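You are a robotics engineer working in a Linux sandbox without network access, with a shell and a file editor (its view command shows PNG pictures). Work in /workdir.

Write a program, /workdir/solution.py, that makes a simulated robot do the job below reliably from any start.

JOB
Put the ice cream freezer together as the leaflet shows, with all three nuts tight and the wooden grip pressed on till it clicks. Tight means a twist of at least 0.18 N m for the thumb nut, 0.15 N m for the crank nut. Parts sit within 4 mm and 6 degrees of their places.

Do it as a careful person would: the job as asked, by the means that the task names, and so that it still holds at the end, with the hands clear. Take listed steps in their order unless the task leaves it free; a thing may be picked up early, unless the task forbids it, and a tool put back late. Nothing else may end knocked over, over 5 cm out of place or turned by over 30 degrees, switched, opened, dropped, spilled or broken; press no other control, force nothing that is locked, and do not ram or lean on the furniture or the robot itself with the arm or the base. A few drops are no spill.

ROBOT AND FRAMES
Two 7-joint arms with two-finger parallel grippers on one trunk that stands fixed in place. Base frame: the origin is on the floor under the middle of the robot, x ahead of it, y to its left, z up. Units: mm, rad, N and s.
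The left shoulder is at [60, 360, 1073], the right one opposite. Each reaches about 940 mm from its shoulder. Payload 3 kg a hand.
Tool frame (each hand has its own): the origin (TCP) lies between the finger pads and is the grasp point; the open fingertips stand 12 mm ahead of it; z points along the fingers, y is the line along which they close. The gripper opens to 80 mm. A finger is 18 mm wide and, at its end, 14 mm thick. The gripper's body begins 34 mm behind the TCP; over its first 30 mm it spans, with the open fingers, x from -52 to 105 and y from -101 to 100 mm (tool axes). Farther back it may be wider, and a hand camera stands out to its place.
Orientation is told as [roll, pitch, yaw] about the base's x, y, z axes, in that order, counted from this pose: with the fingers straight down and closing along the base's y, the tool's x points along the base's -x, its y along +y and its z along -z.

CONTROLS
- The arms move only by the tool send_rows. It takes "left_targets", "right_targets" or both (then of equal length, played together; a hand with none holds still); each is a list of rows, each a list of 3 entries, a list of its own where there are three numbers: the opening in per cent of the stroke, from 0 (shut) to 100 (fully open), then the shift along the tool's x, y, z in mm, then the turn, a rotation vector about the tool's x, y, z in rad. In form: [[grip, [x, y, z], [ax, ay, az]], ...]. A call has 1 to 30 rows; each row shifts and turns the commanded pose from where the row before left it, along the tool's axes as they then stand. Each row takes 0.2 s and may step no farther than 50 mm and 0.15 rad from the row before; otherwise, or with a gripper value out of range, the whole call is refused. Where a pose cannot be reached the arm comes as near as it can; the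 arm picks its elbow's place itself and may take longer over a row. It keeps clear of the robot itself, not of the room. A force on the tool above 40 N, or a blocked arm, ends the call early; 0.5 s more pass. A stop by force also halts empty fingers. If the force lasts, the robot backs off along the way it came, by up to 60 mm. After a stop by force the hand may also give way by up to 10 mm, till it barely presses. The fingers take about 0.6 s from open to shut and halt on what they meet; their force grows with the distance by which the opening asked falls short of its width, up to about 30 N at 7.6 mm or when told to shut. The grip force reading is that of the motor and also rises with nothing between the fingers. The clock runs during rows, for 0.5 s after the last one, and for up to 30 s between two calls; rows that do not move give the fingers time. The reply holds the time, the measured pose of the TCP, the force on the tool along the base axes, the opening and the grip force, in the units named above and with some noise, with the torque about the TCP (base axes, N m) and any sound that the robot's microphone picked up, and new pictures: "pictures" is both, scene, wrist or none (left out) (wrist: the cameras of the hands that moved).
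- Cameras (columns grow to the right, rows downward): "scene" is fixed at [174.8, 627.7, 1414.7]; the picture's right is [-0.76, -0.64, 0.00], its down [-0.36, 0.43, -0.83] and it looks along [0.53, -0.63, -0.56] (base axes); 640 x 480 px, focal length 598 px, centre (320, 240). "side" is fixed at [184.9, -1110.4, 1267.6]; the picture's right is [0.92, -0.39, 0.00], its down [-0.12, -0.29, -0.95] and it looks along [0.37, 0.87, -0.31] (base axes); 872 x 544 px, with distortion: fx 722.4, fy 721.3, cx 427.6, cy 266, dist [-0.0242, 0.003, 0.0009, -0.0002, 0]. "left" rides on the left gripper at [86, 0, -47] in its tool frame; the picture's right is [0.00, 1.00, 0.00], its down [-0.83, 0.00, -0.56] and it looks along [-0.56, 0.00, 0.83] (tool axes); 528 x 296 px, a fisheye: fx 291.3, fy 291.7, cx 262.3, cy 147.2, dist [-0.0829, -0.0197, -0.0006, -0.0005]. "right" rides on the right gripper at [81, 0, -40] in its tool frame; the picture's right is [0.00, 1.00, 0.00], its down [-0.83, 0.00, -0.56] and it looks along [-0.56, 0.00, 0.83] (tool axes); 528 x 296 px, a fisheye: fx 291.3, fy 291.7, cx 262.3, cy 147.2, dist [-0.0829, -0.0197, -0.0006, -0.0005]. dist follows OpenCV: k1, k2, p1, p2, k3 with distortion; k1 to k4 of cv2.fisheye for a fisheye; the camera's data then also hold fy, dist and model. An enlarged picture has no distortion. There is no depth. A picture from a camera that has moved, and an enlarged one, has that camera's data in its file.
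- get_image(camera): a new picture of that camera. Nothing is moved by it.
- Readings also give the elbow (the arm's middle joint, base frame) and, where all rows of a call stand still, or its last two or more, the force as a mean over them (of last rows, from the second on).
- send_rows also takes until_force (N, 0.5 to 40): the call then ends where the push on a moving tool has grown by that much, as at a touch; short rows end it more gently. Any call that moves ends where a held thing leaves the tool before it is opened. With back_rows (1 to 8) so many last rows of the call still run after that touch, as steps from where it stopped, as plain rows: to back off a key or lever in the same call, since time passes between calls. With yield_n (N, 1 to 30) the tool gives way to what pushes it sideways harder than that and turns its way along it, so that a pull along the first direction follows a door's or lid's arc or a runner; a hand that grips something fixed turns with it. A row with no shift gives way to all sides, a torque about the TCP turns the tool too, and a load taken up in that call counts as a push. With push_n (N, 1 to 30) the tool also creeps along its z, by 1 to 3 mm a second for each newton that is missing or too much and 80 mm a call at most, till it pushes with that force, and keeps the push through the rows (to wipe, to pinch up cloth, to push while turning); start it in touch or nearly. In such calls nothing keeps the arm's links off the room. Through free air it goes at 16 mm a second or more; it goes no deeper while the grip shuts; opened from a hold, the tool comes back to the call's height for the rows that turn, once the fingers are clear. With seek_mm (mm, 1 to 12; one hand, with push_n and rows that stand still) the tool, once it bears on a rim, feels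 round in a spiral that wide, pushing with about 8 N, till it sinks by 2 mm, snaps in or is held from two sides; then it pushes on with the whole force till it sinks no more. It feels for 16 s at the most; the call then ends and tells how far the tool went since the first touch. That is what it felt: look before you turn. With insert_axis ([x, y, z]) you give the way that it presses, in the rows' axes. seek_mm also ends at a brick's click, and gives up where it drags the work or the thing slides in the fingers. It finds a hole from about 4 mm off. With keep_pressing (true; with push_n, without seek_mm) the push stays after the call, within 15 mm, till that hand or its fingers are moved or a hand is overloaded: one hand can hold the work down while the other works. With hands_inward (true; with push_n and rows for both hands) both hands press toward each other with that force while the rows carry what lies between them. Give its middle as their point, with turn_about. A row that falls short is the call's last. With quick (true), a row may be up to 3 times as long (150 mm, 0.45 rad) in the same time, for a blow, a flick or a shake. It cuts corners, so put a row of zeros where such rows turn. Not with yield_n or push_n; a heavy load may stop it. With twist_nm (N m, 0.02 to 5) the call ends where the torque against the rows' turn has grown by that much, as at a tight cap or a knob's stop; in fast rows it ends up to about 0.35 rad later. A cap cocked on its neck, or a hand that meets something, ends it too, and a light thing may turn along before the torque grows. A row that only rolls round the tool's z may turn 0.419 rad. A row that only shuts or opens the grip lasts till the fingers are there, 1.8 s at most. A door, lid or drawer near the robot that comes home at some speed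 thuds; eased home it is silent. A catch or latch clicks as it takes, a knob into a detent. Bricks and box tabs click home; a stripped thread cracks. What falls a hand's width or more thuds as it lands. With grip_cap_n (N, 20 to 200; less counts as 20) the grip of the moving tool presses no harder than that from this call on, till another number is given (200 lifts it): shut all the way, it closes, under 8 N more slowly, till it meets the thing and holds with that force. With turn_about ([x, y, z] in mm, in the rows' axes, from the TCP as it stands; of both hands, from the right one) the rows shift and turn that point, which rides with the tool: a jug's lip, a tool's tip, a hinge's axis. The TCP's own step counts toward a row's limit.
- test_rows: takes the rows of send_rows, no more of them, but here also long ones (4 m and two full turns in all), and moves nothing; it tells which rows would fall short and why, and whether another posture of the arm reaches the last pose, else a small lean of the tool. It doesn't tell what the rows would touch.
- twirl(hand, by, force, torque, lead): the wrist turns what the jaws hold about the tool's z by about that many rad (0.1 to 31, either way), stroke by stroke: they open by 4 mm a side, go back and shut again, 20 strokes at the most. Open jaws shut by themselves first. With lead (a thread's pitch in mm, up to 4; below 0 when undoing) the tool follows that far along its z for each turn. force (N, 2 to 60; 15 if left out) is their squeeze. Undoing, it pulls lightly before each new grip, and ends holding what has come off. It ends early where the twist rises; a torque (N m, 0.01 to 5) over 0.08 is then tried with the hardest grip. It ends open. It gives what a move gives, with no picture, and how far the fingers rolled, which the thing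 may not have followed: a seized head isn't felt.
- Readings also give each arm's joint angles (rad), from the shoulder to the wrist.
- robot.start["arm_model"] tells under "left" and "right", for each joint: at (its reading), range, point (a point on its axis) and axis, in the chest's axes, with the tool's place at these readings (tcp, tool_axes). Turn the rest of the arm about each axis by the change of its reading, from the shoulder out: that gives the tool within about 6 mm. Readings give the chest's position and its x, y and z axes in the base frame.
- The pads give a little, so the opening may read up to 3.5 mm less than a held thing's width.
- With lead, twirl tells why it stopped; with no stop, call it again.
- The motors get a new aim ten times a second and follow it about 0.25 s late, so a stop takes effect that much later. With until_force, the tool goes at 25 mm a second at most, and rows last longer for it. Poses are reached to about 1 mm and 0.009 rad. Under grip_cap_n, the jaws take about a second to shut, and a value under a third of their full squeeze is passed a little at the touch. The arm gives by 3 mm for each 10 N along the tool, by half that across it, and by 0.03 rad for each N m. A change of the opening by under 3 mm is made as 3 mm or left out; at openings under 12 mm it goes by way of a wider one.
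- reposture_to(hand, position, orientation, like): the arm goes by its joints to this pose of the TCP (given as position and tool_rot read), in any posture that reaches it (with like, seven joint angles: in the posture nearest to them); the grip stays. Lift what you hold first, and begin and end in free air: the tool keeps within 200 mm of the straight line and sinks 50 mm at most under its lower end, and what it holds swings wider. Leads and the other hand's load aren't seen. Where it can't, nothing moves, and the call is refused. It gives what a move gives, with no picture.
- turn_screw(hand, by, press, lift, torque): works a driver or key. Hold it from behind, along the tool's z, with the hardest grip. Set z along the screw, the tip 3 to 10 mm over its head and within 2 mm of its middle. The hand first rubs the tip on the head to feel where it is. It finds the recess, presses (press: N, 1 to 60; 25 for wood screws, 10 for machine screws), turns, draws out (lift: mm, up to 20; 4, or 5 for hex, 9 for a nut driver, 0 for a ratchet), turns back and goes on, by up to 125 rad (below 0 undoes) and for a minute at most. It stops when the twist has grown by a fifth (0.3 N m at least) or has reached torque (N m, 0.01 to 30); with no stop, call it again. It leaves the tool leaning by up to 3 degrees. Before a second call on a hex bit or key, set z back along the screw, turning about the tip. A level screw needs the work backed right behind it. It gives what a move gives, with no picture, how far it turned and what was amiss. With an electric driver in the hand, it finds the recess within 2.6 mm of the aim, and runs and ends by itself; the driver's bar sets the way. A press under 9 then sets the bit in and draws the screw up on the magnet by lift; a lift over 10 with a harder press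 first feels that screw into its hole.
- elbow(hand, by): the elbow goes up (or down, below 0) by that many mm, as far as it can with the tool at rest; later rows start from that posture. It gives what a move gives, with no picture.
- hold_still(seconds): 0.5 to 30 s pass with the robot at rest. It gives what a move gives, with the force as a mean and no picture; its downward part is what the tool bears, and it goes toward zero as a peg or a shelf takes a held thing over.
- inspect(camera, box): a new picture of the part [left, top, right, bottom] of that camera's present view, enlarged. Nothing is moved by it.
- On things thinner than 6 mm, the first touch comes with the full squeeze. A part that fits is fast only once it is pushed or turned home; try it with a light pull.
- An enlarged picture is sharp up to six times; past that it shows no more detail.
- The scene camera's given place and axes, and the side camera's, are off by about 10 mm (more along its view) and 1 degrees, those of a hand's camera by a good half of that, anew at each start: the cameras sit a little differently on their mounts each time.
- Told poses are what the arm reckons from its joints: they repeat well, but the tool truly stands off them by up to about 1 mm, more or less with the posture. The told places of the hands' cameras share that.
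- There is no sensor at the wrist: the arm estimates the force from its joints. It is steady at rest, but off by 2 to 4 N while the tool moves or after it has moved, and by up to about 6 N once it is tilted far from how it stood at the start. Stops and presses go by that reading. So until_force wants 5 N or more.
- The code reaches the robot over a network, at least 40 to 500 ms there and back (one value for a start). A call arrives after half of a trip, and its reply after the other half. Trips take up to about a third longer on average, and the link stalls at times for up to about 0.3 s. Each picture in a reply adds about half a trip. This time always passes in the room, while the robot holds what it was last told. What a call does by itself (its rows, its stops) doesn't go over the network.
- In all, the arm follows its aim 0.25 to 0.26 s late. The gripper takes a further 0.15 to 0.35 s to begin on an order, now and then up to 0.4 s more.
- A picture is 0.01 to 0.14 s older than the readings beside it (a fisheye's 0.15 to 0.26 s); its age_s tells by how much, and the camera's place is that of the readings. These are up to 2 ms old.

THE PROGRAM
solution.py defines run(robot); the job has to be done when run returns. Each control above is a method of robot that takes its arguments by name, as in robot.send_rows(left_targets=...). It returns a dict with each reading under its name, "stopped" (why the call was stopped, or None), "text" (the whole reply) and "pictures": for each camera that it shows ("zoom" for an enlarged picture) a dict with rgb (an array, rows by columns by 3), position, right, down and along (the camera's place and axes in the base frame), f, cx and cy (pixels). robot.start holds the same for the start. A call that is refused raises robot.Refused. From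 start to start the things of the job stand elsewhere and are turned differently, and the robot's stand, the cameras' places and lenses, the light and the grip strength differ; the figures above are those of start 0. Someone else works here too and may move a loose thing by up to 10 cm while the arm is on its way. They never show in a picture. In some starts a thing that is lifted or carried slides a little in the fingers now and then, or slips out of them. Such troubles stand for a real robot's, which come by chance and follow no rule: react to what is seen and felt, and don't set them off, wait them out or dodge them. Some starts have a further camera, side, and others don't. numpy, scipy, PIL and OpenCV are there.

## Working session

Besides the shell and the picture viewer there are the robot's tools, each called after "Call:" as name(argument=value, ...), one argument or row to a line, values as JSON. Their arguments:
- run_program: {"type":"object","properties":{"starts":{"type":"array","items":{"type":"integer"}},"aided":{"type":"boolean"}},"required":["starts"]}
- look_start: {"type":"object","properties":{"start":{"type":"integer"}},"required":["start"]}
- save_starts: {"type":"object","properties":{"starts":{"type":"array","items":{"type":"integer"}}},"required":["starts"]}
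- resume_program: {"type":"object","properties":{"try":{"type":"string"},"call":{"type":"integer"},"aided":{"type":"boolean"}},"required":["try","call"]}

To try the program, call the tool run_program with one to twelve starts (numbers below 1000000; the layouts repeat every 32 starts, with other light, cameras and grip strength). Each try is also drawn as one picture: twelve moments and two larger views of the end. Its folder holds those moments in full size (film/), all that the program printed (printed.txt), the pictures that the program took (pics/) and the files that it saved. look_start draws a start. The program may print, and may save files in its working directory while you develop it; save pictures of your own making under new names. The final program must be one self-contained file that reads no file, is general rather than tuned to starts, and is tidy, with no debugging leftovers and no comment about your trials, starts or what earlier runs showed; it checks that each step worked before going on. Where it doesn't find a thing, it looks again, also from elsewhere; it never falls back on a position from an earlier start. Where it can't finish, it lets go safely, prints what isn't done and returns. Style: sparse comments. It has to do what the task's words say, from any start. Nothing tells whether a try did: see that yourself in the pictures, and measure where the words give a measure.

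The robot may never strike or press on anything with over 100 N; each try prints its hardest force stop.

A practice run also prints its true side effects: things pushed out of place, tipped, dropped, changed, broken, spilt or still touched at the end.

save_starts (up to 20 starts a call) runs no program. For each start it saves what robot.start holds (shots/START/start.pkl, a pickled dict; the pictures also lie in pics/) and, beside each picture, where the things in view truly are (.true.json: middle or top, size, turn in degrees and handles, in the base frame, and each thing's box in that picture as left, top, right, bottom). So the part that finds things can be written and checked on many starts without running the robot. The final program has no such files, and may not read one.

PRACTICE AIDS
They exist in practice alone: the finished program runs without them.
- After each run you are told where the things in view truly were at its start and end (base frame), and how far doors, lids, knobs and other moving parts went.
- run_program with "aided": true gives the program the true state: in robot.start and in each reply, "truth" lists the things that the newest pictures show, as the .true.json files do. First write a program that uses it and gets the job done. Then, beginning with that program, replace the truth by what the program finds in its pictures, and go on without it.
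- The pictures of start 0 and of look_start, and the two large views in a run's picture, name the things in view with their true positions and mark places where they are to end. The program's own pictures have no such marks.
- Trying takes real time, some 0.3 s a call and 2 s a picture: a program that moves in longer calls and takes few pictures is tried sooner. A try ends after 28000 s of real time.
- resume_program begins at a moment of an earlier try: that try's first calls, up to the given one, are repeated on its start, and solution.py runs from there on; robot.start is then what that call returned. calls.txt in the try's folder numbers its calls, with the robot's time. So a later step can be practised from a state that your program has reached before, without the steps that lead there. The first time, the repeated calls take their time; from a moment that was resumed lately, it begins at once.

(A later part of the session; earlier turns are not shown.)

```bash
cd /workdir; cat src/f_bench.py
```

```text
# ---------------------------------------------------------------- keeping track of the things

SURE = 0.62
LOOKOUTS = (680, 230), (610, 390), (660, 60)


class Bench:
    """What is known of the things on the table, and the ways to look at them."""

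    def __init__(self, robot):
        self.link = Link(robot)
        self.left, self.right = self.hands = [Hand(self.link, name) for name in ('left', 'right')]
        self.things = [Thing(part) for part in
                       (TUB, BRIDGE, LID, CAN, CRANK, THUMB_NUT, THUMB_NUT, DASHER, GRIP, CRANK_NUT)]
        self.tub, self.bridge, self.lid, self.can, self.crank, *self.thumb_nuts = self.things[:7]
        self.dasher, self.grip, self.crank_nut = self.things[7:]
        self.tub.seat = np.eye(4)
        self.site, self.phantoms, self.failures = None, [], Counter()

    def others(self, thing=None):
        held = [hand.load for hand in self.hands]
        return [t for t in self.things if t is not thing and t.T is not None and t not in held]

    def loose(self, thing=None):
        return [t for t in self.others(thing) if t.seat is None]

    def scene(self, thing=None):
        return [(t.part.shape, t.T) for t in self.others(thing) if not (t if t.seat is None else self.tub).lost]

    def obstacles(self, thing=None):
        return skins(self.others(thing))

    def place(self, thing, T):
        """Notes a thing's pose; what is mounted on it goes with it."""
        for rider in {self.tub: self.others(thing), self.crank: [self.grip]}.get(thing, ()):
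            if rider.seat is not None:
                rider.T = T @ inv(thing.T) @ rider.T
        thing.T, thing.lost = T, False

    def appearance(self, thing):
        """The part to look for and what may hide it. The tub is taken with all that is fixed on it."""
        if thing is not self.tub or thing.T is None:
            return thing.part, self.scene(thing)
        fixed = [t for t in (self.tub, self.lid, self.bridge, *self.thumb_nuts) if t.seat is not None]
        inside = [self.can] * (self.can.seat is not None and self.lid.seat is None)
        part = copy(TUB)
        part.shape = Assembly([(t.part.shape, inv(thing.T) @ t.T) for t in fixed + inside])
        return part, [(t.part.shape, t.T) for t in self.loose() if not t.lost]

    def passes(self, hand, start, goal):
        """Whether the hand and its load keep well clear on the way. Low down, the ends may be tight."""
        P = self.obstacles()
        tree = cKDTree(P)
        for T in hand.between(start, goal, 10):
            room = hand.clearance(T, hand.hold.width if hand.load else hand.jaws, P)
            if hand.load:
                skin = apply(T @ hand.carried, hand.load.part.shape.skin)
                room = min(room, tree.query(skin, distance_upper_bound=30)[0].min(), 3 * (skin[:, 2].min() - TABLE))
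            ends = [norm((T - end)[:3, 3]) for end in (start, goal) if end[2, 3] < TABLE + 50]
            if room < min([24] + [1 + distance / 5 for distance in ends]):
                return False
        return True

    def travel(self, hand, T, within=2.0):
        """Goes up, across and down to T: with a load as low as is safe, else above all loose things."""
        start = hand.T
        height = max(start[2, 3] + 12, T[2, 3]) if hand.load else TABLE + 215
        while height < TABLE + 380 and not self.passes(hand, raised(start, height), raised(T, height)):
            height += 15
        hand.go(raised(start, height), raised(T, height), T, within=within)

    def park(self, hand):
        T = tool_pose((540, -460 * hand.side, 1080))
        if hand.miss(T) > 10:
            hand.raise_elbow()
            self.travel(hand, T, within=8)

    def call_up(self, hand):
        self.park(self.left if hand is self.right else self.right)

    def overview(self, hand, lookout=LOOKOUTS[0]):
        hand.jaws = 80
        self.travel(hand, tool_pose((lookout[0], -lookout[1] * hand.side, 1080), tilt=-0.35), within=8)
        return hand.view([72, 0, 452, 296])

    def search(self, thing, views, stances):
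        """Looks for a thing all over the views; of like finds, one that stands near where it was counts."""
        def merit(T, score):
            return score - 0.05 * lean_of(T) - (thing.T is not None and norm((T - thing.T)[:2, 3]) / 2000)

        part, others = self.appearance(thing)
        taken = [t.heart for t in self.others(thing) if not t.lost and t.seat is None] + self.phantoms
        found = [recognise(view, part, T, others) for view in views for stance in stances
                 for T in scan(view, part, stance, others)[:6]]
        found = [(T, score) for T, score in found
                 if score > SURE and all(norm((apply(T, part.heart) - spot)[:2]) > 18 for spot in taken)]
        if found:
            T = max(found, key=lambda find: merit(*find))[0]
            self.place(thing, T @ upright(yaw=pi) if thing is self.tub and yaw_of(T) > 0 else T)

    def review(self, view):
        """Checks the things on the table that the view should show, and looks for those that are lost."""
        for thing in self.others():
            if thing.lost or not thing.on_table or norm(thing.heart - view.camera[:3, 3]) > 580:
                continue
            part, others = self.appearance(thing)
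            shown, least, leeway = (0.5, SURE, (24, 0.5)) if thing is self.tub else (0.8, 0.5, ())
            if view.shown(part.shape, thing.T, others) > shown:
                T, score = recognise(view, part, thing.T, others, *leeway)
                if score > least:
                    self.place(thing, T)
                thing.lost = score <= least
        for thing in self.things:
            if thing.lost and thing is self.crank and thing.seat is not None:
                self.follow_crank(view)
            elif thing.lost:
                thing.T = thing.last = thing.last if thing.doubtful else thing.T
                self.search(thing, [view], thing.part.stances)
                thing.doubtful = len(thing.part.stances) > 1

    def follow_crank(self, view):
        """Finds which way the mounted crank points."""
        crank = self.crank
        shape = Assembly([(t.part.shape, inv(crank.T) @ t.T) for t in (crank, self.grip) if t.seat is not None])
        others = [(t.part.shape, t.T) for t in [self.crank_nut] if t.seat is not None]
        T, agreement = locate([view], shape, crank.T, crank.T[:3, 3], (4, 4, 0), spread(pi, 0.04)[:, None] * UP,
                              ON_TABLE, behind=others, thrift=0.01)
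        if agreement > 0.55 and view.shown(shape, T, []) > 0.9:
            self.place(crank, T)

    def vantages(self, thing):
        """The poses from which a hand's camera has the thing close by, as (cost, hand, pose), the best first."""
        others, P, options = self.scene(thing), self.obstacles(), []
        for hand in self.hands:
            for distance, yaw, tilt in grid((190, 260, 330), COMPASS[::2], (0, 0.3, 0.6)):
                T = tool_pose(0, yaw, tilt)
                T = shifted(T, thing.heart - apply(T @ hand.mount.T, (0, 0, distance)))
                if hand.strain(T) < 12 and T[0, 3] > 450 and hand.clearance(T, 80, P) > 24:
                    hidden = hidden_by(others, thing.heart + ring(0, 0, 12, 8), (T @ hand.mount.T)[:3, 3]).mean()
                    options.append((hand.strain(T) + 30 * hidden + distance / 40 + 5 * tilt, hand, T))
        return sorted(options, key=lambda option: option[0])

    def study(self, thing):
        """Tells from two sides, close by, how a thing rests; it is lost again if it is not there."""
        options = self.vantages(thing)
        if options:
            _, hand, first = options[0]
            second = min(options, key=lambda option: option[0] + 1000 * (option[1] is not hand)
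                         + 40 * max(0, 1.2 - abs(yaw_of(option[2] @ inv(first)))))[2]
            self.call_up(hand)
            hand.jaws, views = 80, []
            for T in (first, second):
                self.travel(hand, T, within=15)
                views.append(hand.look(thing.skin, 25))
            T, agreement = best_stance(views, thing.part, thing.heart, self.scene(thing))
            if agreement > 0.55:
                thing.T, thing.doubtful = T, False
                return
        thing.lost = True
        self.phantoms.append(thing.heart)

    def find(self, thing):
        """Has a fresh look at the thing's part of the table, and goes on looking till it is found."""
        hands = self.hands if thing.T is None or thing.T[1, 3] > 0 else self.hands[::-1]
        self.phantoms = []
        for lookout in LOOKOUTS[::-1] if thing is self.tub else LOOKOUTS:
            for hand in hands:
                self.call_up(hand)
                view = self.overview(hand, lookout)
                for _ in range(2):
                    self.review(view)
                    if thing.lost:
                        break
                    if thing.doubtful:
                        self.study(thing)
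                    if not thing.lost:
                        return
        raise Trouble(f'the {thing.part.name} is nowhere to be seen')

    def find_missing(self):
        for thing in self.things:
            if thing.lost or thing.doubtful:
                with suppress(Trouble):
                    self.find(thing)

    def get_bearings(self):
        """Finds where the cameras truly sit, from the fingers and the tub, and then all things."""
        fingers = [[hand.view_fingers()] for hand in self.hands]
        views = []
        for hand in self.hands:
            hand.go(tool_pose((hand.T[0, 3], -hand.side * LOOKOUTS[0][1], 1080)), within=8)
        for hand, seen in zip(self.hands, fingers):
            views.append(self.overview(hand))
            seen[:] = hand.find_camera(seen + [hand.view_fingers()])
        self.search(self.tub, views, TUB.stances)
        if self.tub.lost:
            self.find(self.tub)
        for hand, seen in zip(self.hands, fingers):
            self.call_up(hand)
            x, y = np.clip(self.tub.T[:2, 3], (680, -60), (810, 60))
            tub, sights = Placement(self.tub.T, (9, 9, 0.5, 0.001, 0.001, 0.05)), []
            for T in (tool_pose((x - 70, y - 30 * hand.side, 1030)),
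                      frame(spin([0, -0.4, 0]), (x - 110, y - 10 * hand.side, 1030)) @ tool_pose(0, 2.6 * hand.side)):
                hand.go(T)
                sights.append(Sight(hand.look(self.tub.skin, 10), TUB.shape, tub, trust=0.05))
            fit(seen + sights, [hand.mount, tub], (8, 6, 4, 3, 2.5))
            self.place(self.tub, tub.T)
        for thing in self.things:
            if thing.lost:
                self.search(thing, views, thing.part.stances[:1])
        self.find_missing()

    def measure(self, thing, views, pivot, reach=6, rise=2, lean=0.002, turn=0.06):
        """Fits a thing in close views; the arm's own errors go into its pose."""
        turn *= bool(thing.part.period_in(thing.T))
        turns = [UP * a + thing.T[:3, 1] * b for a in spread(turn, 0.03) for b in spread(0.12 * (lean > 0.05), 0.06)]
        T, agreement = locate(views, thing.part.shape, thing.T, pivot, (reach, reach, rise), turns,
                              (reach, reach, rise, lean, lean, turn), behind=self.scene(thing))
        if agreement < 0.5:
            thing.lost = thing.seat is None or thing is self.crank
            raise Trouble(f'the {thing.part.name} is not where it was expected')
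        self.place(thing, T)


# ---------------------------------------------------------------- taking and moving things

SPOTS = np.arange(500, 1000, 5), np.arange(-650, 650, 5)
BERTH = 100


class Handler(Bench):
    """Takes things, stands them up and clears the way, so that the tub stands at a site in easy reach."""

    def effort(self, hand, hold, T, P, least=5, rises=(0, 30, 70, 120)):
        """How awkward it is to get to tool pose T and away among the points; infinite where it can't be done."""
        strain, room = max(hand.strain(T), hand.strain(shifted(T, hold.way_out(T) * rises[-1]))), np.inf
        for way in {tuple(rise * way) for rise in rises for way in (UP, hold.way_out(T))}:
            if strain < np.inf and room >= least:
                room = min(room, hand.clearance(shifted(T, way), hold.opening, P))
        return strain + 2 * max(0, 22 - room) + 15 * self.failures[hand, hold] if room >= least else np.inf

    def grasps(self, part, T, holds, P, least=5):
        """The ways to take a part that stands at T, as (effort, hand, hold)."""
        for hold in holds:
            tool = T @ hold.T
            tilt = pi - lean_of(tool)
            if tilt < 1.2 and abs(tool[2, 1]) < 0.2 and spares(hold, part.shape):
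                for hand in self.hands:
                    effort = self.effort(hand, hold, tool, P, least) + 50 * tilt
                    if effort < np.inf:
                        yield effort, hand, hold

    def best_grasps(self, thing, holds, least=5):
        grasps = self.grasps(thing.part, thing.T, holds, self.obstacles(thing), least)
        return sorted(grasps, key=lambda option: option[0])

    def take(self, hand, thing, hold):
        def pose(distance):
            T = thing.T @ hold.T
            return shifted(T, hold.way_out(T) * distance)

        self.call_up(hand)
        hand.jaws, views = hold.opening, []
        hover = 24 + ((thing.skin - pose(0)[:3, 3]) @ hold.way_out(pose(0))).max()
        self.failures[hand, hold] += 1
        for distance, reach in ((hover + 60, 10), (hover, 4)):
            hand.go(pose(distance)) if views else self.travel(hand, pose(distance))
            views.append(hand.look(thing.skin, 12))
            self.measure(thing, views, thing.heart, reach)
        hand.go(pose(hover - 8), within=0.6)
        if hand.feel(pose(0)):
            raise Trouble(f'something is in the way of the fingers at the {thing.part.name}')
        hand.go(pose(0), within=0.7)
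        hand.grip(0)
        hand.hold, hand.carried = hold, inv(hand.T) @ thing.T
        if not hand.holding:
            raise Trouble(f'the fingers missed the {thing.part.name}')
        self.failures[hand, hold] -= 1
        hand.carried = shifted(hand.carried, [0, -(hand.carried @ hold.T)[1, 3], 0])
        hand.load = thing

    def let_go(self, hand, T):
        """Opens the fingers and draws them clear of the thing, which then stands at T."""
        thing, hand.load = hand.load, None
        self.place(thing, T)
        hand.grip(hand.hold.opening)
        way = hand.hold.way_out(hand.T)
        hand.go(shifted(hand.T, way * (30 + ((thing.skin - hand.T[:3, 3]) @ way).max())), pace=15, within=4)

    def set_down(self, hand, place):
        T = place @ inv(hand.carried)
        if apply(hand.T @ hand.carried, hand.load.part.shape.skin)[:, 2].min() > TABLE + 15:
            hand.go(raised(hand.T, TABLE + 320), within=8)
        self.travel(hand, shifted(T, UP * 12))
        hand.feel(shifted(T, UP * -6), 6)
        self.let_go(hand, place)

    def in_way(self, skin, place):
        """Whether the tub would come too near to the points on its way to the place."""
        limit = 128 if skin[:, 2].max() > TABLE + 120 else min(98, off_way(skin, self.tub.T, self.tub.T).min() - 1)
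        return off_way(skin, self.tub.T, place).min() < limit

    def handy(self, thing, T, P, least):
        """Whether the thing could be taken from T to be mounted or righted, among the points and beside the freezer."""
        part, freezer = thing.part, [TUB.shape.skin]
        if thing not in (self.can, self.dasher, self.bridge):
            freezer += [BRIDGE.shape.skin + 135 * UP, DASHER.shape.skin + 23 * UP]
        if lean_of(T) > 0.5:
            holds = [hold for hold in part.pinches if righted(hold, part, lean_of(T) > 2.5) is not None]
        else:
            holds, T = part.holds, upright(*T[:2, 3], TABLE, yaw_of(T))
        return any(self.grasps(part, T, holds, np.vstack([P, apply(self.site, np.vstack(freezer))]), least))

    def free_places(self, thing, hand, stance, shunned):
        """Poses in this stance with room round them, off the tub's way and the table's edge, the nearest first."""
        spots, skin = grid(*SPOTS), apply(stance, thing.part.shape.skin)
        room = np.minimum(off_way(spots, self.tub.T, self.site) - 150, spots[:, 0] - TABLE_X[0] - 35)
        for other in self.others(thing):
            margin = 50 if max(skin[:, 2].max(), other.top - TABLE) > 60 else 22
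            room = np.minimum(room, cKDTree(other.skin[:, :2]).query(spots)[0] - margin)
        if shunned is not None:
            room = np.minimum(room, cKDTree(shunned[:, :2]).query(spots)[0] - BERTH - skin[:, 2].max())
        places = grid(np.arange(580, 861, 15), np.arange(-495, 496, 15), spread(pi / 2, pi / 6))
        elsewhere = norm(places[:, :2] - thing.heart[:2], axis=1) > 25 * (not thing.fallen)
        places = places[elsewhere & (norm(places[:, :2] - hand.shoulder[:2], axis=1) < 740)]
        P = (places @ [1, 1j, 0])[:, None] + np.exp(1j * places[:, 2:]) * (skin[::1 + len(skin) // 60] @ [1, 1j, 0])
        cells = [np.searchsorted(axis[:-1], values) for axis, values in zip(SPOTS, (P.real, P.imag))]
        room = room.reshape(len(SPOTS[0]), -1)[tuple(cells)].min(1)
        cost = norm(places[:, :2] - thing.heart[:2], axis=1) + 20 * abs(places[:, 2]) - 5 * room.clip(0, 25)
        return (upright(x, y, TABLE, turn) @ stance for x, y, turn in places[room > 0][np.argsort(cost[room > 0])])

    def free_place(self, thing, hand, hold, stance, shunned=None):
        """The nearest place that is free and handy, and that the hold can bring the thing to."""
        turn = hand.coordinates(thing.T @ hold.T)[6] - hand.coordinates(stance @ hold.T)[6]
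        P = self.obstacles(thing)
        for T in islice(self.free_places(thing, hand, upright(yaw=turn) @ stance, shunned), 0, 1500, 5):
            if self.effort(hand, hold, T @ hold.T, P, 10) < 30 and self.handy(thing, T, P, 14):
                return T
        return None

    def moves(self, thing):
        """Lists of ways to carry the thing off, as (effort, hand, hold, stance to end in); the better kinds first."""
        part = thing.part
        if thing.fallen:
            grasps = self.best_grasps(thing, part.pinches, 3)
            stances = [righted(hold, part, lean_of(thing.T) > 2.5) for _, _, hold in grasps]
            yield [(effort + 150 * lean_of(stance), hand, hold, stance)
                   for (effort, hand, hold), stance in zip(grasps, stances) if stance is not None]
        stance = min(part.stances, key=lambda stance: norm(stance[2, :3] - thing.T[2, :3]))
        for holds in (part.holds, part.pinches):
            yield [(*grasp, stance) for grasp in self.best_grasps(thing, holds, 3)]

    def relocate(self, thing, shunned=None):
        """Carries the thing to a free place, well away from the shunned points; tells whether there was a way."""
        if self.beyond_reach(thing):
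            self.fetch(thing)
        fallen = thing.fallen
        for moves in self.moves(thing):
            options = []
            for hand in self.hands:
                own = sorted((move for move in moves if move[1] is hand), key=lambda move: move[0])
                for effort, _, hold, stance in own[:2] + own[2:12:4]:
                    place = self.free_place(thing, hand, hold, stance, shunned)
                    if place is not None:
                        options.append((effort + 0.2 * norm((place - thing.T)[:2, 3]), hand, hold, place))
            if options:
                _, hand, hold, place = min(options, key=lambda option: option[0])
                self.take(hand, thing, hold)
                self.set_down(hand, place)
                thing.lost = fallen
                return True
        return False

    def beyond_reach(self, thing):
        return not any(self.grasps(thing.part, thing.T, thing.part.holds + thing.part.pinches, NOTHING))

    def lanes(self, bridge):
        """Ways to push the crank arm under the bridge and draw it back, as (effort, hand, hold, pose, pull)."""
        P = skins(t for t in self.others() if t.seat is not None)
        for effort, hand, hold in self.best_grasps(self.crank, PIN_HOLDS):
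            x, y, _ = bridge.heart - hand.shoulder
            pull = np.hypot(x, y) - 850
            for swerve in spread(0.45, 0.15):
                T = upright(*bridge.heart[:2], TABLE + 7, np.arctan2(y, x) + pi + swerve)
                extra = max(self.effort(hand, hold, T @ upright(back) @ hold.T, P) for back in (0, pull + 50))
                if extra < np.inf and cKDTree(P).query(bridge.skin + pull * T[:3, 0])[0].min() > 8:
                    yield effort + extra + 30 * abs(swerve), hand, hold, T, pull

    def fetch(self, thing):
        """Brings the bridge in from beyond reach: the crank arm, held by its pin, lifts it under the arch."""
        crank = self.crank
        if thing is not self.bridge or thing.fallen:
            raise Trouble(f'the {thing.part.name} is out of reach')
        lane = None if crank.fallen else min(self.lanes(thing), key=lambda option: option[0], default=None)
        if lane is None:
            self.move_aside(crank)
            raise Trouble('there was no way to fetch the bridge')
        _, hand, hold, T, pull = lane
        way = T[:3, 0]
        swept = np.vstack([thing.skin + pull * way, T[:3, 3] + np.arange(0, pull + 270, 10)[:, None] * way])
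        for other in self.loose():
            gap = cKDTree(swept[:, :2]).query(other.skin[:, :2])[0].min()
            if other not in (thing, crank) and gap < 2 * (other.top - TABLE):
                self.relocate(other, swept)
        self.take(hand, crank, hold)
        T = T @ inv(hand.carried)
        self.travel(hand, shifted(T, 50 * way), within=1)
        thing.lost = True
        if not hand.feel(T):
            lift = 15 * UP
            hand.go(*[shifted(T, step) for step in (lift, lift + pull * way, pull * way)], pace=4)
            thing.T = shifted(thing.T, pull * way)
        hand.go(shifted(T, (pull + 50) * way), pace=8)
        self.put_away(hand)
        self.find(thing)

    def put_away(self, hand):
        thing = hand.load
        place = self.free_place(thing, hand, hand.hold, np.eye(4))
        self.set_down(hand, thing.T if place is None else place)

    def drag_tub(self, places):
        """Drags the tub to the first of the places that it can be brought to; tells whether there was one."""
        tub, P = self.tub, skins(self.loose())
        grasps = self.best_grasps(tub, TUB.holds)
        for place in places:
            options = [(effort + self.effort(hand, hold, place @ hold.T, P) + 40 * (hold.width > 20), hand, hold)
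                       for effort, hand, hold in grasps
                       if all(hand.clearance(T, hold.width, P) > 5
                              for T in hand.between(tub.T @ hold.T, place @ hold.T, 25))]
            effort, hand, hold = min(options, key=lambda option: option[0], default=(np.inf, None, None))
            if effort < np.inf:
                self.take(hand, tub, hold)
                hand.go(upright(*place[:2, 3], tub.T[2, 3], yaw_of(place)) @ inv(hand.carried), pace=8, within=3)
                self.let_go(hand, place)
                tub.lost = True
                self.find(tub)
                return True
        return False

    def make_room(self, thing):
        """Moves the neighbour that hems the thing in the most and can be moved."""
        tree = cKDTree(thing.skin[:, :2])
        gaps = {t: tree.query(t.skin[:, :2])[0].min() - (t.top - TABLE) / 2 for t in [self.tub, *self.loose(thing)]}
        for neighbour in sorted(gaps, key=gaps.get)[:4]:
            if neighbour is self.tub:
                places = [shifted(self.tub.T, way) for way in grid(spread(120, 30), spread(120, 30), [0])]
                places = [T for T in places if 640 < T[0, 3] < 810 and norm((T - self.tub.T)[:3, 3]) > 50
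                          and not any(self.in_way(t.skin, T) for t in self.loose())]
                if self.drag_tub(sorted(places, key=lambda T: -tree.query(T[:2, 3])[0])[:12]):
                    return
            elif gaps[neighbour] < BERTH and not neighbour.lost and self.relocate(neighbour, thing.skin):
                return
        raise Trouble(f'there is no room to take the {thing.part.name}')

    def move_aside(self, thing):
        for _ in range(4):
            if thing.lost or thing.on_table:
                self.find(thing)
            if self.relocate(thing):
                return
            self.make_room(thing)
        raise Trouble(f'the {thing.part.name} cannot be moved')

    def choose_site(self):
        """Both hands work over the tub's middle, and the right one brings a nut to either stud."""
        jobs = (self.left, 0, 330), (self.right, 0, 300), (self.right, 102, 200), (self.right, -102, 200)
        tub, hearts = self.tub.T, np.array([t.heart for t in self.loose()]).reshape(-1, 3)

        def cost(site):
            strain = sum(hand.strain(tool_pose(apply(site, (x, 0, z)), hand.easy_yaw(site))) for hand, x, z in jobs)
            crowding = (190 - off_way(hearts, tub, site)).clip(0).sum()
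            return strain + 0.1 * norm((site - tub)[:3, 3]) + 20 * abs(yaw_of(inv(site) @ tub)) + 0.3 * crowding

        return min((upright(x, y, TABLE, yaw_of(tub) + turn)
                    for x, y, turn in grid(np.arange(660, 761, 10), spread(50, 10), spread(0.3, 0.15))), key=cost)

    def bring_tub(self):
        """Clears the tub's way and draws it to its site, unless it stands there."""
        if self.tub.lost:
            self.find(self.tub)
        self.site = self.choose_site() if self.site is None else self.site
        off = inv(self.site) @ self.tub.T
        if norm(off[:2, 3]) < (20 if self.can.seat is None else 40) and abs(yaw_of(off)) < 0.3:
            return
        self.find_missing()
        for thing in sorted(self.loose(), key=lambda t: -t.top):
            if self.in_way(thing.skin, self.site):
                self.move_aside(thing)
            elif not self.handy(thing, thing.T, NOTHING, 10):
                self.find(thing)
                self.relocate(thing)
        self.find(self.tub)
        if any(self.in_way(t.skin, self.site) for t in self.loose()):
            raise Trouble("something has come into the tub's way")
        if not self.drag_tub([self.site]):
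            self.move_aside(min(self.loose(), key=lambda t: off_way(t.skin, self.tub.T, self.site).min() - t.top))
            raise Trouble('there was no room to take hold of the tub')

    def recover(self):
        """Leaves both hands empty and clear of the things."""
        for hand in self.hands:
            thing = hand.load
            if thing and thing is not self.tub and hand.holding:
                try:
                    self.set_down(hand, thing.T) if thing.on_table else self.put_away(hand)
                except Trouble:
                    if hand.load and hand.holding:
                        hand.feel(shifted(hand.T, UP * (TABLE - hand.T[2, 3])))
            if thing:
                thing.lost, hand.load = True, None
            hand.grip(max(hand.jaws, hand.reading('opening') + 12))
            hand.go(raised(hand.T, 1020), within=30)
```

```bash
cd /workdir; cat src/g_job.py
```

```text
# ---------------------------------------------------------------- the leaflet's steps

CRANK_YAW = -pi / 3
THREAD = 6
NUDGES = np.vstack([np.zeros(3), ring(0, 0, 1.1, 6)[[0, 2, 4, 3, 5, 1]]])


class Joint:
    """How a thing goes to its seat in the tub's frame.

    At `clear` above the seat it moves freely, and held `aside` it lets the camera see the guides
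    within `span` of the seat. Each stage is a guide to follow and the height to go down to.
    """

    def __init__(self, thing, seat, clear, aside, span, *stages):
        self.thing, self.seat, self.stages = thing, seat, stages
        self.clear, self.aside, self.span = clear, aside, span
        self.guides = list(dict.fromkeys(guide for guide, _ in stages))
        self.way = None

    def goal(self, turn, guide=None, rise=0.0):
        seats = [g.T @ inv(g.seat) @ self.seat for g in (guide or self.guides[-1], self.guides[-1])]
        return upright(*seats[0][:3, 3] + UP * rise, yaw_of(seats[1]) + turn)

    def peeks(self, T):
        return [shifted(T, UP * self.clear + side * self.aside * T[:3, 1]) for side in (1, -1)]

    def focus(self, guide):
        P = guide.skin
        P = P[norm(P[:, :2] - self.goal(0, guide)[:2, 3], axis=1) < self.span]
        return P[P[:, 2] > P[:, 2].max() - 45]


class Job(Handler):
    def steps(self):
        tub, can, dasher, crank = self.tub, self.can, self.dasher, self.crank
        arm = upright(z=178, yaw=CRANK_YAW)

        def mounting(thing, *joint):
            return f'mounting the {thing.part.name}', partial(self.mount, Joint(thing, *joint))

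        yield 'finding the parts', self.get_bearings
        yield 'drawing the tub within reach', self.bring_tub
        yield mounting(can, upright(z=20), 155, 30, 120, (tub, 17), (tub, 0))
        yield mounting(dasher, upright(z=23, yaw=CRANK_YAW), 152, 45, 45, (can, 121), (can, 60), (can, 0))
        yield mounting(self.lid, upright(z=130), 90, 62, 45, (dasher, 80), (dasher, 40), (can, 20), (can, 10))
        yield mounting(self.bridge, upright(z=135), 82, 40, 120, (dasher, 50), (dasher, 31), (tub, 28), (tub, 0))
        for nut, x in zip(self.thumb_nuts, (102, -102)):
            yield mounting(nut, upright(x, z=148), 28, 30, 20, (tub, 16), (tub, 0))
            yield 'tightening the thumb nut', partial(self.tighten_thumb_nut, nut)
        yield mounting(crank, arm, 42, 35, 10, (dasher, 31), (dasher, 14), (dasher, 0))
        yield mounting(self.crank_nut, upright(z=196), 28, 35, 10, (dasher, 13), (dasher, 0))
        yield 'tightening the crank nut', self.tighten_crank_nut
        yield mounting(self.grip, arm @ upright(80, z=13), 40, 32, 15, (crank, 29), (crank, 0))
        yield 'pressing the wooden grip on', self.press_grip
        yield 'setting the crank as shown', self.set_crank

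    def plan(self, joint):
        """The easiest way to take the thing and mount it: hand, hold and the turn about its seat."""
        thing, P = joint.thing, self.obstacles(joint.thing)
        turns = np.arange(0, 2 * pi - 0.01, thing.part.period or pi / 12)
        last = joint.stages[-1][1]
        best, choice = np.inf, None
        for effort, hand, hold in [] if thing.fallen else self.best_grasps(thing, thing.part.holds):
            if effort >= best:
                break
            for turn in turns:
                T = joint.goal(turn) @ hold.T
                total = effort + max(hand.strain(peek) for peek in joint.peeks(T))
                if total < best:
                    total += self.effort(hand, hold, shifted(T, UP * last), P, 0.5, (0, 25, joint.clear))
                if total < best:
                    best, choice = total, (hand, hold, turn)
        return choice

    def prepare(self, joint):
        """Finds the thing, and moves it where that is needed, till there is a plan."""
        thing = joint.thing
        for _ in range(5):
            self.bring_tub()
            if thing.lost or thing.on_table:
                self.find(thing)
            choice = self.plan(joint)
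            if choice:
                return choice
            self.move_aside(thing)
        raise Trouble(f'there is no way to mount the {thing.part.name}')

    def mount(self, joint):
        try:
            joint.way = hand, hold, turn = self.prepare(joint)
        except Trouble:
            if not (joint.way and joint.thing.lost):
                raise
            # It may have slipped onto its seat.
            self.confirm(joint)
            return
        self.take(hand, joint.thing, hold)
        for nudge in NUDGES:
            self.take_aim(hand, joint, turn)
            if self.insert(hand, joint, turn, nudge):
                break
        else:
            raise Trouble(f'the {joint.thing.part.name} does not go on')
        self.let_go(hand, hand.T @ hand.carried)
        self.confirm(joint)

    def confirm(self, joint):
        thing, (hand, hold, turn) = joint.thing, joint.way
        self.call_up(hand)
        thing.T, views = joint.goal(0), []
        P = thing.skin[thing.skin[:, 2] > thing.top - 45]
        for T in joint.peeks(joint.goal(turn) @ hold.T):
            hand.go(raised(hand.T, T[2, 3]), T)
            views.append(hand.look(P, 10))
        self.measure(thing, views, P.mean(0), 10, 8, lean=0.1 if thing in (self.lid, self.crank) else 0.002)
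        if thing is self.grip:
            # The crank turns freely under it.
            x, y, _ = (thing.T - self.crank.T)[:3, 3]
            self.place(self.crank, upright(*self.crank.T[:3, 3], np.arctan2(y, x)))
        error = (thing.T - joint.goal(0))[:3, 3]
        if norm(error[:2]) > 3.5 or abs(error[2]) > 3 or lean_of(thing.T) > (0.2 if thing is self.crank else 0.06):
            raise Trouble(f'the {thing.part.name} does not sit properly')
        thing.seat = joint.seat

    def take_aim(self, hand, joint, turn):
        """Measures the guides and the thing in the hand, from either side of the seat."""
        thing, views = joint.thing, {t: [] for t in (joint.thing, *joint.guides)}
        for k, T in enumerate(joint.peeks(joint.goal(turn) @ inv(hand.carried))):
            hand.go(T) if k else self.travel(hand, T)
            views[thing].append(hand.look(apply(hand.T @ hand.carried, thing.part.shape.skin), 6))
            for guide in joint.guides:
                views[guide].append(hand.look(joint.focus(guide), 10))
        turns = spread(0.12, 0.04)[:, None] * [0, 1, 0]
        hand.carried, agreement = locate(views.pop(thing), thing.part.shape, hand.carried, np.zeros(3), (4, 0, 6), turns,
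                                         (1, 0.3, 1, 0.01, 0.03, 0.01), riding=True)
        if agreement < 0.5:
            raise Trouble(f'the {thing.part.name} has shifted in the fingers')
        for guide in joint.guides[::-1]:
            for view in views[guide]:
                view.covers.append((thing.part.shape, view.tool @ hand.carried))
            self.measure(guide, views[guide], joint.focus(guide).mean(0))

    def insert(self, hand, joint, turn, nudge):
        """Lowers the thing stage by stage; tells whether it came down to its seat."""
        def pose(guide, rise):
            return shifted(joint.goal(turn, guide, rise) @ inv(hand.carried), nudge)

        hand.go(pose(joint.guides[0], joint.clear))
        hand.go(pose(*joint.stages[0]), within=0.35, pace=15)
        for guide, rise in joint.stages[1:]:
            goal = pose(guide, rise)
            if hand.feel(shifted(goal, UP * (-4 if rise == 0 else 0))) and hand.T[2, 3] > goal[2, 3] + 2.5:
                hand.go(raised(hand.T, pose(guide, joint.clear)[2, 3]), pace=10)
                return False
        return True

    def regard(self, hand, thing, yaw, above=(0, 0, 17), **slack):
        """Measures a mounted thing on the way down to a point of it."""
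        views, point = [], apply(thing.T, above)
        for rise in (90, 35):
            T = tool_pose(point + UP * rise, yaw)
            hand.go(T) if views else self.travel(hand, T)
            views.append(hand.look(thing.skin, 10))
        self.measure(thing, views, thing.heart, **slack)

    def screw(self, hand, fork, nut, yaw, sweep, twist):
        """Turns the nut down in strokes round the tool's yaw, till it bears the twist and the fingers slip on it."""
        def rewind():
            *_, height, _, _, _, angle = hand.coordinates(hand.T) - hand.coordinates(T)
            return hand.twist(opening, angle, height)

        def stroke(pace):
            return hand.twist(0, sweep, sweep / (2 * pi), pace)

        def turn(rows, **options):
            stopped = hand.send(rows, **options)
            if not hand.holding:
                raise Trouble(f'the fingers missed the {nut.part.name}')
            return stopped

        hand.hold = nut.part.holds[0]
        hand.jaws = opening = hand.hold.width + 9
        self.regard(hand, nut, yaw, rise=6)
        seated = self.tub.T[2, 3] + nut.seat[2, 3] - THREAD
        T = tool_pose(nut.T[:3, 3] + 14.5 * UP, yaw + sweep / 2)
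        hand.go(shifted(T, UP * 24), within=0.5)
        if hand.feel(T):
            raise Trouble(f'something is in the way of the fingers at the {nut.part.name}')
        hand.go(T, within=0.6)
        for _ in range(int((min(nut.T[2, 3] - seated, THREAD) - 0.7) * 2 * pi / sweep)):
            turn(rewind() + stroke(0.4))
        for _ in range(24):
            turn(rewind() + hand.twist(0, 0, 0))
            if turn(stroke(0.12)[1:], twist_nm=twist):
                hand.send(rewind())
                if hand.bears(twist + 0.01):
                    break
        else:
            raise Trouble(f'the {nut.part.name} does not get tight')
        fork.grip(0)
        for _ in range(2):
            turn(rewind() + stroke(0.12))
        hand.grip(opening)
        hand.go(shifted(hand.T, UP * 50), pace=15)
        nut.T[2, 3] = seated
        self.regard(hand, nut, yaw, rise=6)
        if nut.T[2, 3] > seated + 3:
            raise Trouble(f'the {nut.part.name} is stuck above its seat')

    def tighten(self, nut, hand, yaw, sweep, twist, lever, width):
        """The other hand stands round the lever like a fork, so that nothing turns along with the nut."""
        fork = self.left if hand is self.right else self.right
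        x, y, _ = self.tub.T[:3, 3] - lever
        T = tool_pose(lever, np.arctan2(y, x), 0.85)
        self.call_up(fork)
        fork.jaws = width + 20
        self.travel(fork, backed(T, 45), within=0.8)
        try:
            if fork.feel(T):
                raise Trouble(f'something is in the way of the {fork.name} fingers')
            fork.grip(width + 4)
            self.screw(hand, fork, nut, yaw, sweep, twist)
        finally:
            fork.grip(width + 20)
            fork.go(backed(T, 90), pace=15, within=10)
            self.park(fork)
        self.park(hand)

    def tighten_thumb_nut(self, nut):
        x, y, _ = (self.tub.T - nut.T)[:3, 3]
        ear = apply(self.tub.T, (-1.04 * nut.seat[0, 3], 0, 134))
        self.tighten(nut, self.left if y < 0 else self.right, np.arctan2(y, x), 2.2, 0.18, ear, 28)

    def regard_crank(self):
        self.call_up(self.right)
        self.right.jaws = 60
        self.regard(self.right, self.crank, yaw_of(self.crank.T) + pi, (50, 0, 60),
                    reach=12, rise=6, lean=0.1, turn=0.12)

    def tighten_crank_nut(self):
        self.regard_crank()
        crank, nut, yaw = self.crank, self.crank_nut, yaw_of(self.crank.T)
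        level = upright(*crank.T[:2, 3], self.tub.T[2, 3] + crank.seat[2, 3], yaw)
        self.tighten(nut, self.left, yaw, 1.6, 0.15, apply(level, (80, 0, 7)), 25)
        self.place(crank, level)
        self.regard_crank()

    def press_grip(self):
        hand, grip, yaw = self.right, self.grip, yaw_of(self.crank.T) + pi
        self.call_up(hand)
        hand.jaws = 40
        self.regard(hand, grip, yaw, (0, 0, 35))
        hand.grip(0)
        T = tool_pose(apply(grip.T, (0, 0, 54)), yaw)
        hand.go(shifted(T, UP * 8), within=0.5)
        self.link.heard, free = '', hand.reading('contact_force')[2]
        hand.feel(shifted(T, UP * -10), 6)
        for _ in range(25):
            hand.send(hand.rows([upright(z=1)] * 2 + [np.eye(4)] * 2))
            if hand.reading('contact_force')[2] - free > (24 if self.link.heard else 33):
                break
        else:
            raise Trouble('the wooden grip does not bear a press')
        hand.go(shifted(T, UP * 40), pace=10)

    def set_crank(self):
        """Leads the crank by its wooden grip to where the leaflet shows it."""
        hand, crank = self.right, self.crank
        self.find(self.tub)
        for _ in range(3):
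            self.regard_crank()
            error = wrap(yaw_of(self.tub.T) + CRANK_YAW - yaw_of(crank.T))
            if abs(error) < 0.04:
                return
            hub, hold = upright(*crank.T[:3, 3], yaw_of(crank.T)), tool_pose((80, 0, 47), pi)
            hand.jaws = 44
            hand.go(shifted(hub @ hold, UP * 30), within=0.8)
            if hand.feel(hub @ hold):
                raise Trouble('something is in the way of the fingers at the wooden grip')
            hand.grip(28)
            hand.go(hub @ upright(yaw=error + 0.01 * np.sign(error)) @ hold, pace=5, within=1)
            hand.grip(44)
            hand.go(shifted(hand.T, UP * 40))
            self.place(crank, hub @ upright(yaw=error))
        raise Trouble('the crank does not stay where it is led')

    def work(self):
        steps = list(self.steps())
        for k, (name, step) in enumerate(steps):
            if not self.attempt(name, step):
                print('Not done:', ', '.join(name for name, _ in steps[k:]))
                with suppress(Trouble):
                    self.recover()
                break
        for hand in self.hands:
            with suppress(Trouble):
                self.park(hand)

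    def attempt(self, name, step):
        for again in range(8):
            try:
                if again:
                    self.recover()
                if again and self.site is not None:
                    self.find(self.tub)
                step()
                return True
            except Trouble as trouble:
                print(f'While {name}: {trouble}.')
        return False


def run(robot):
    Job(robot).work()
```

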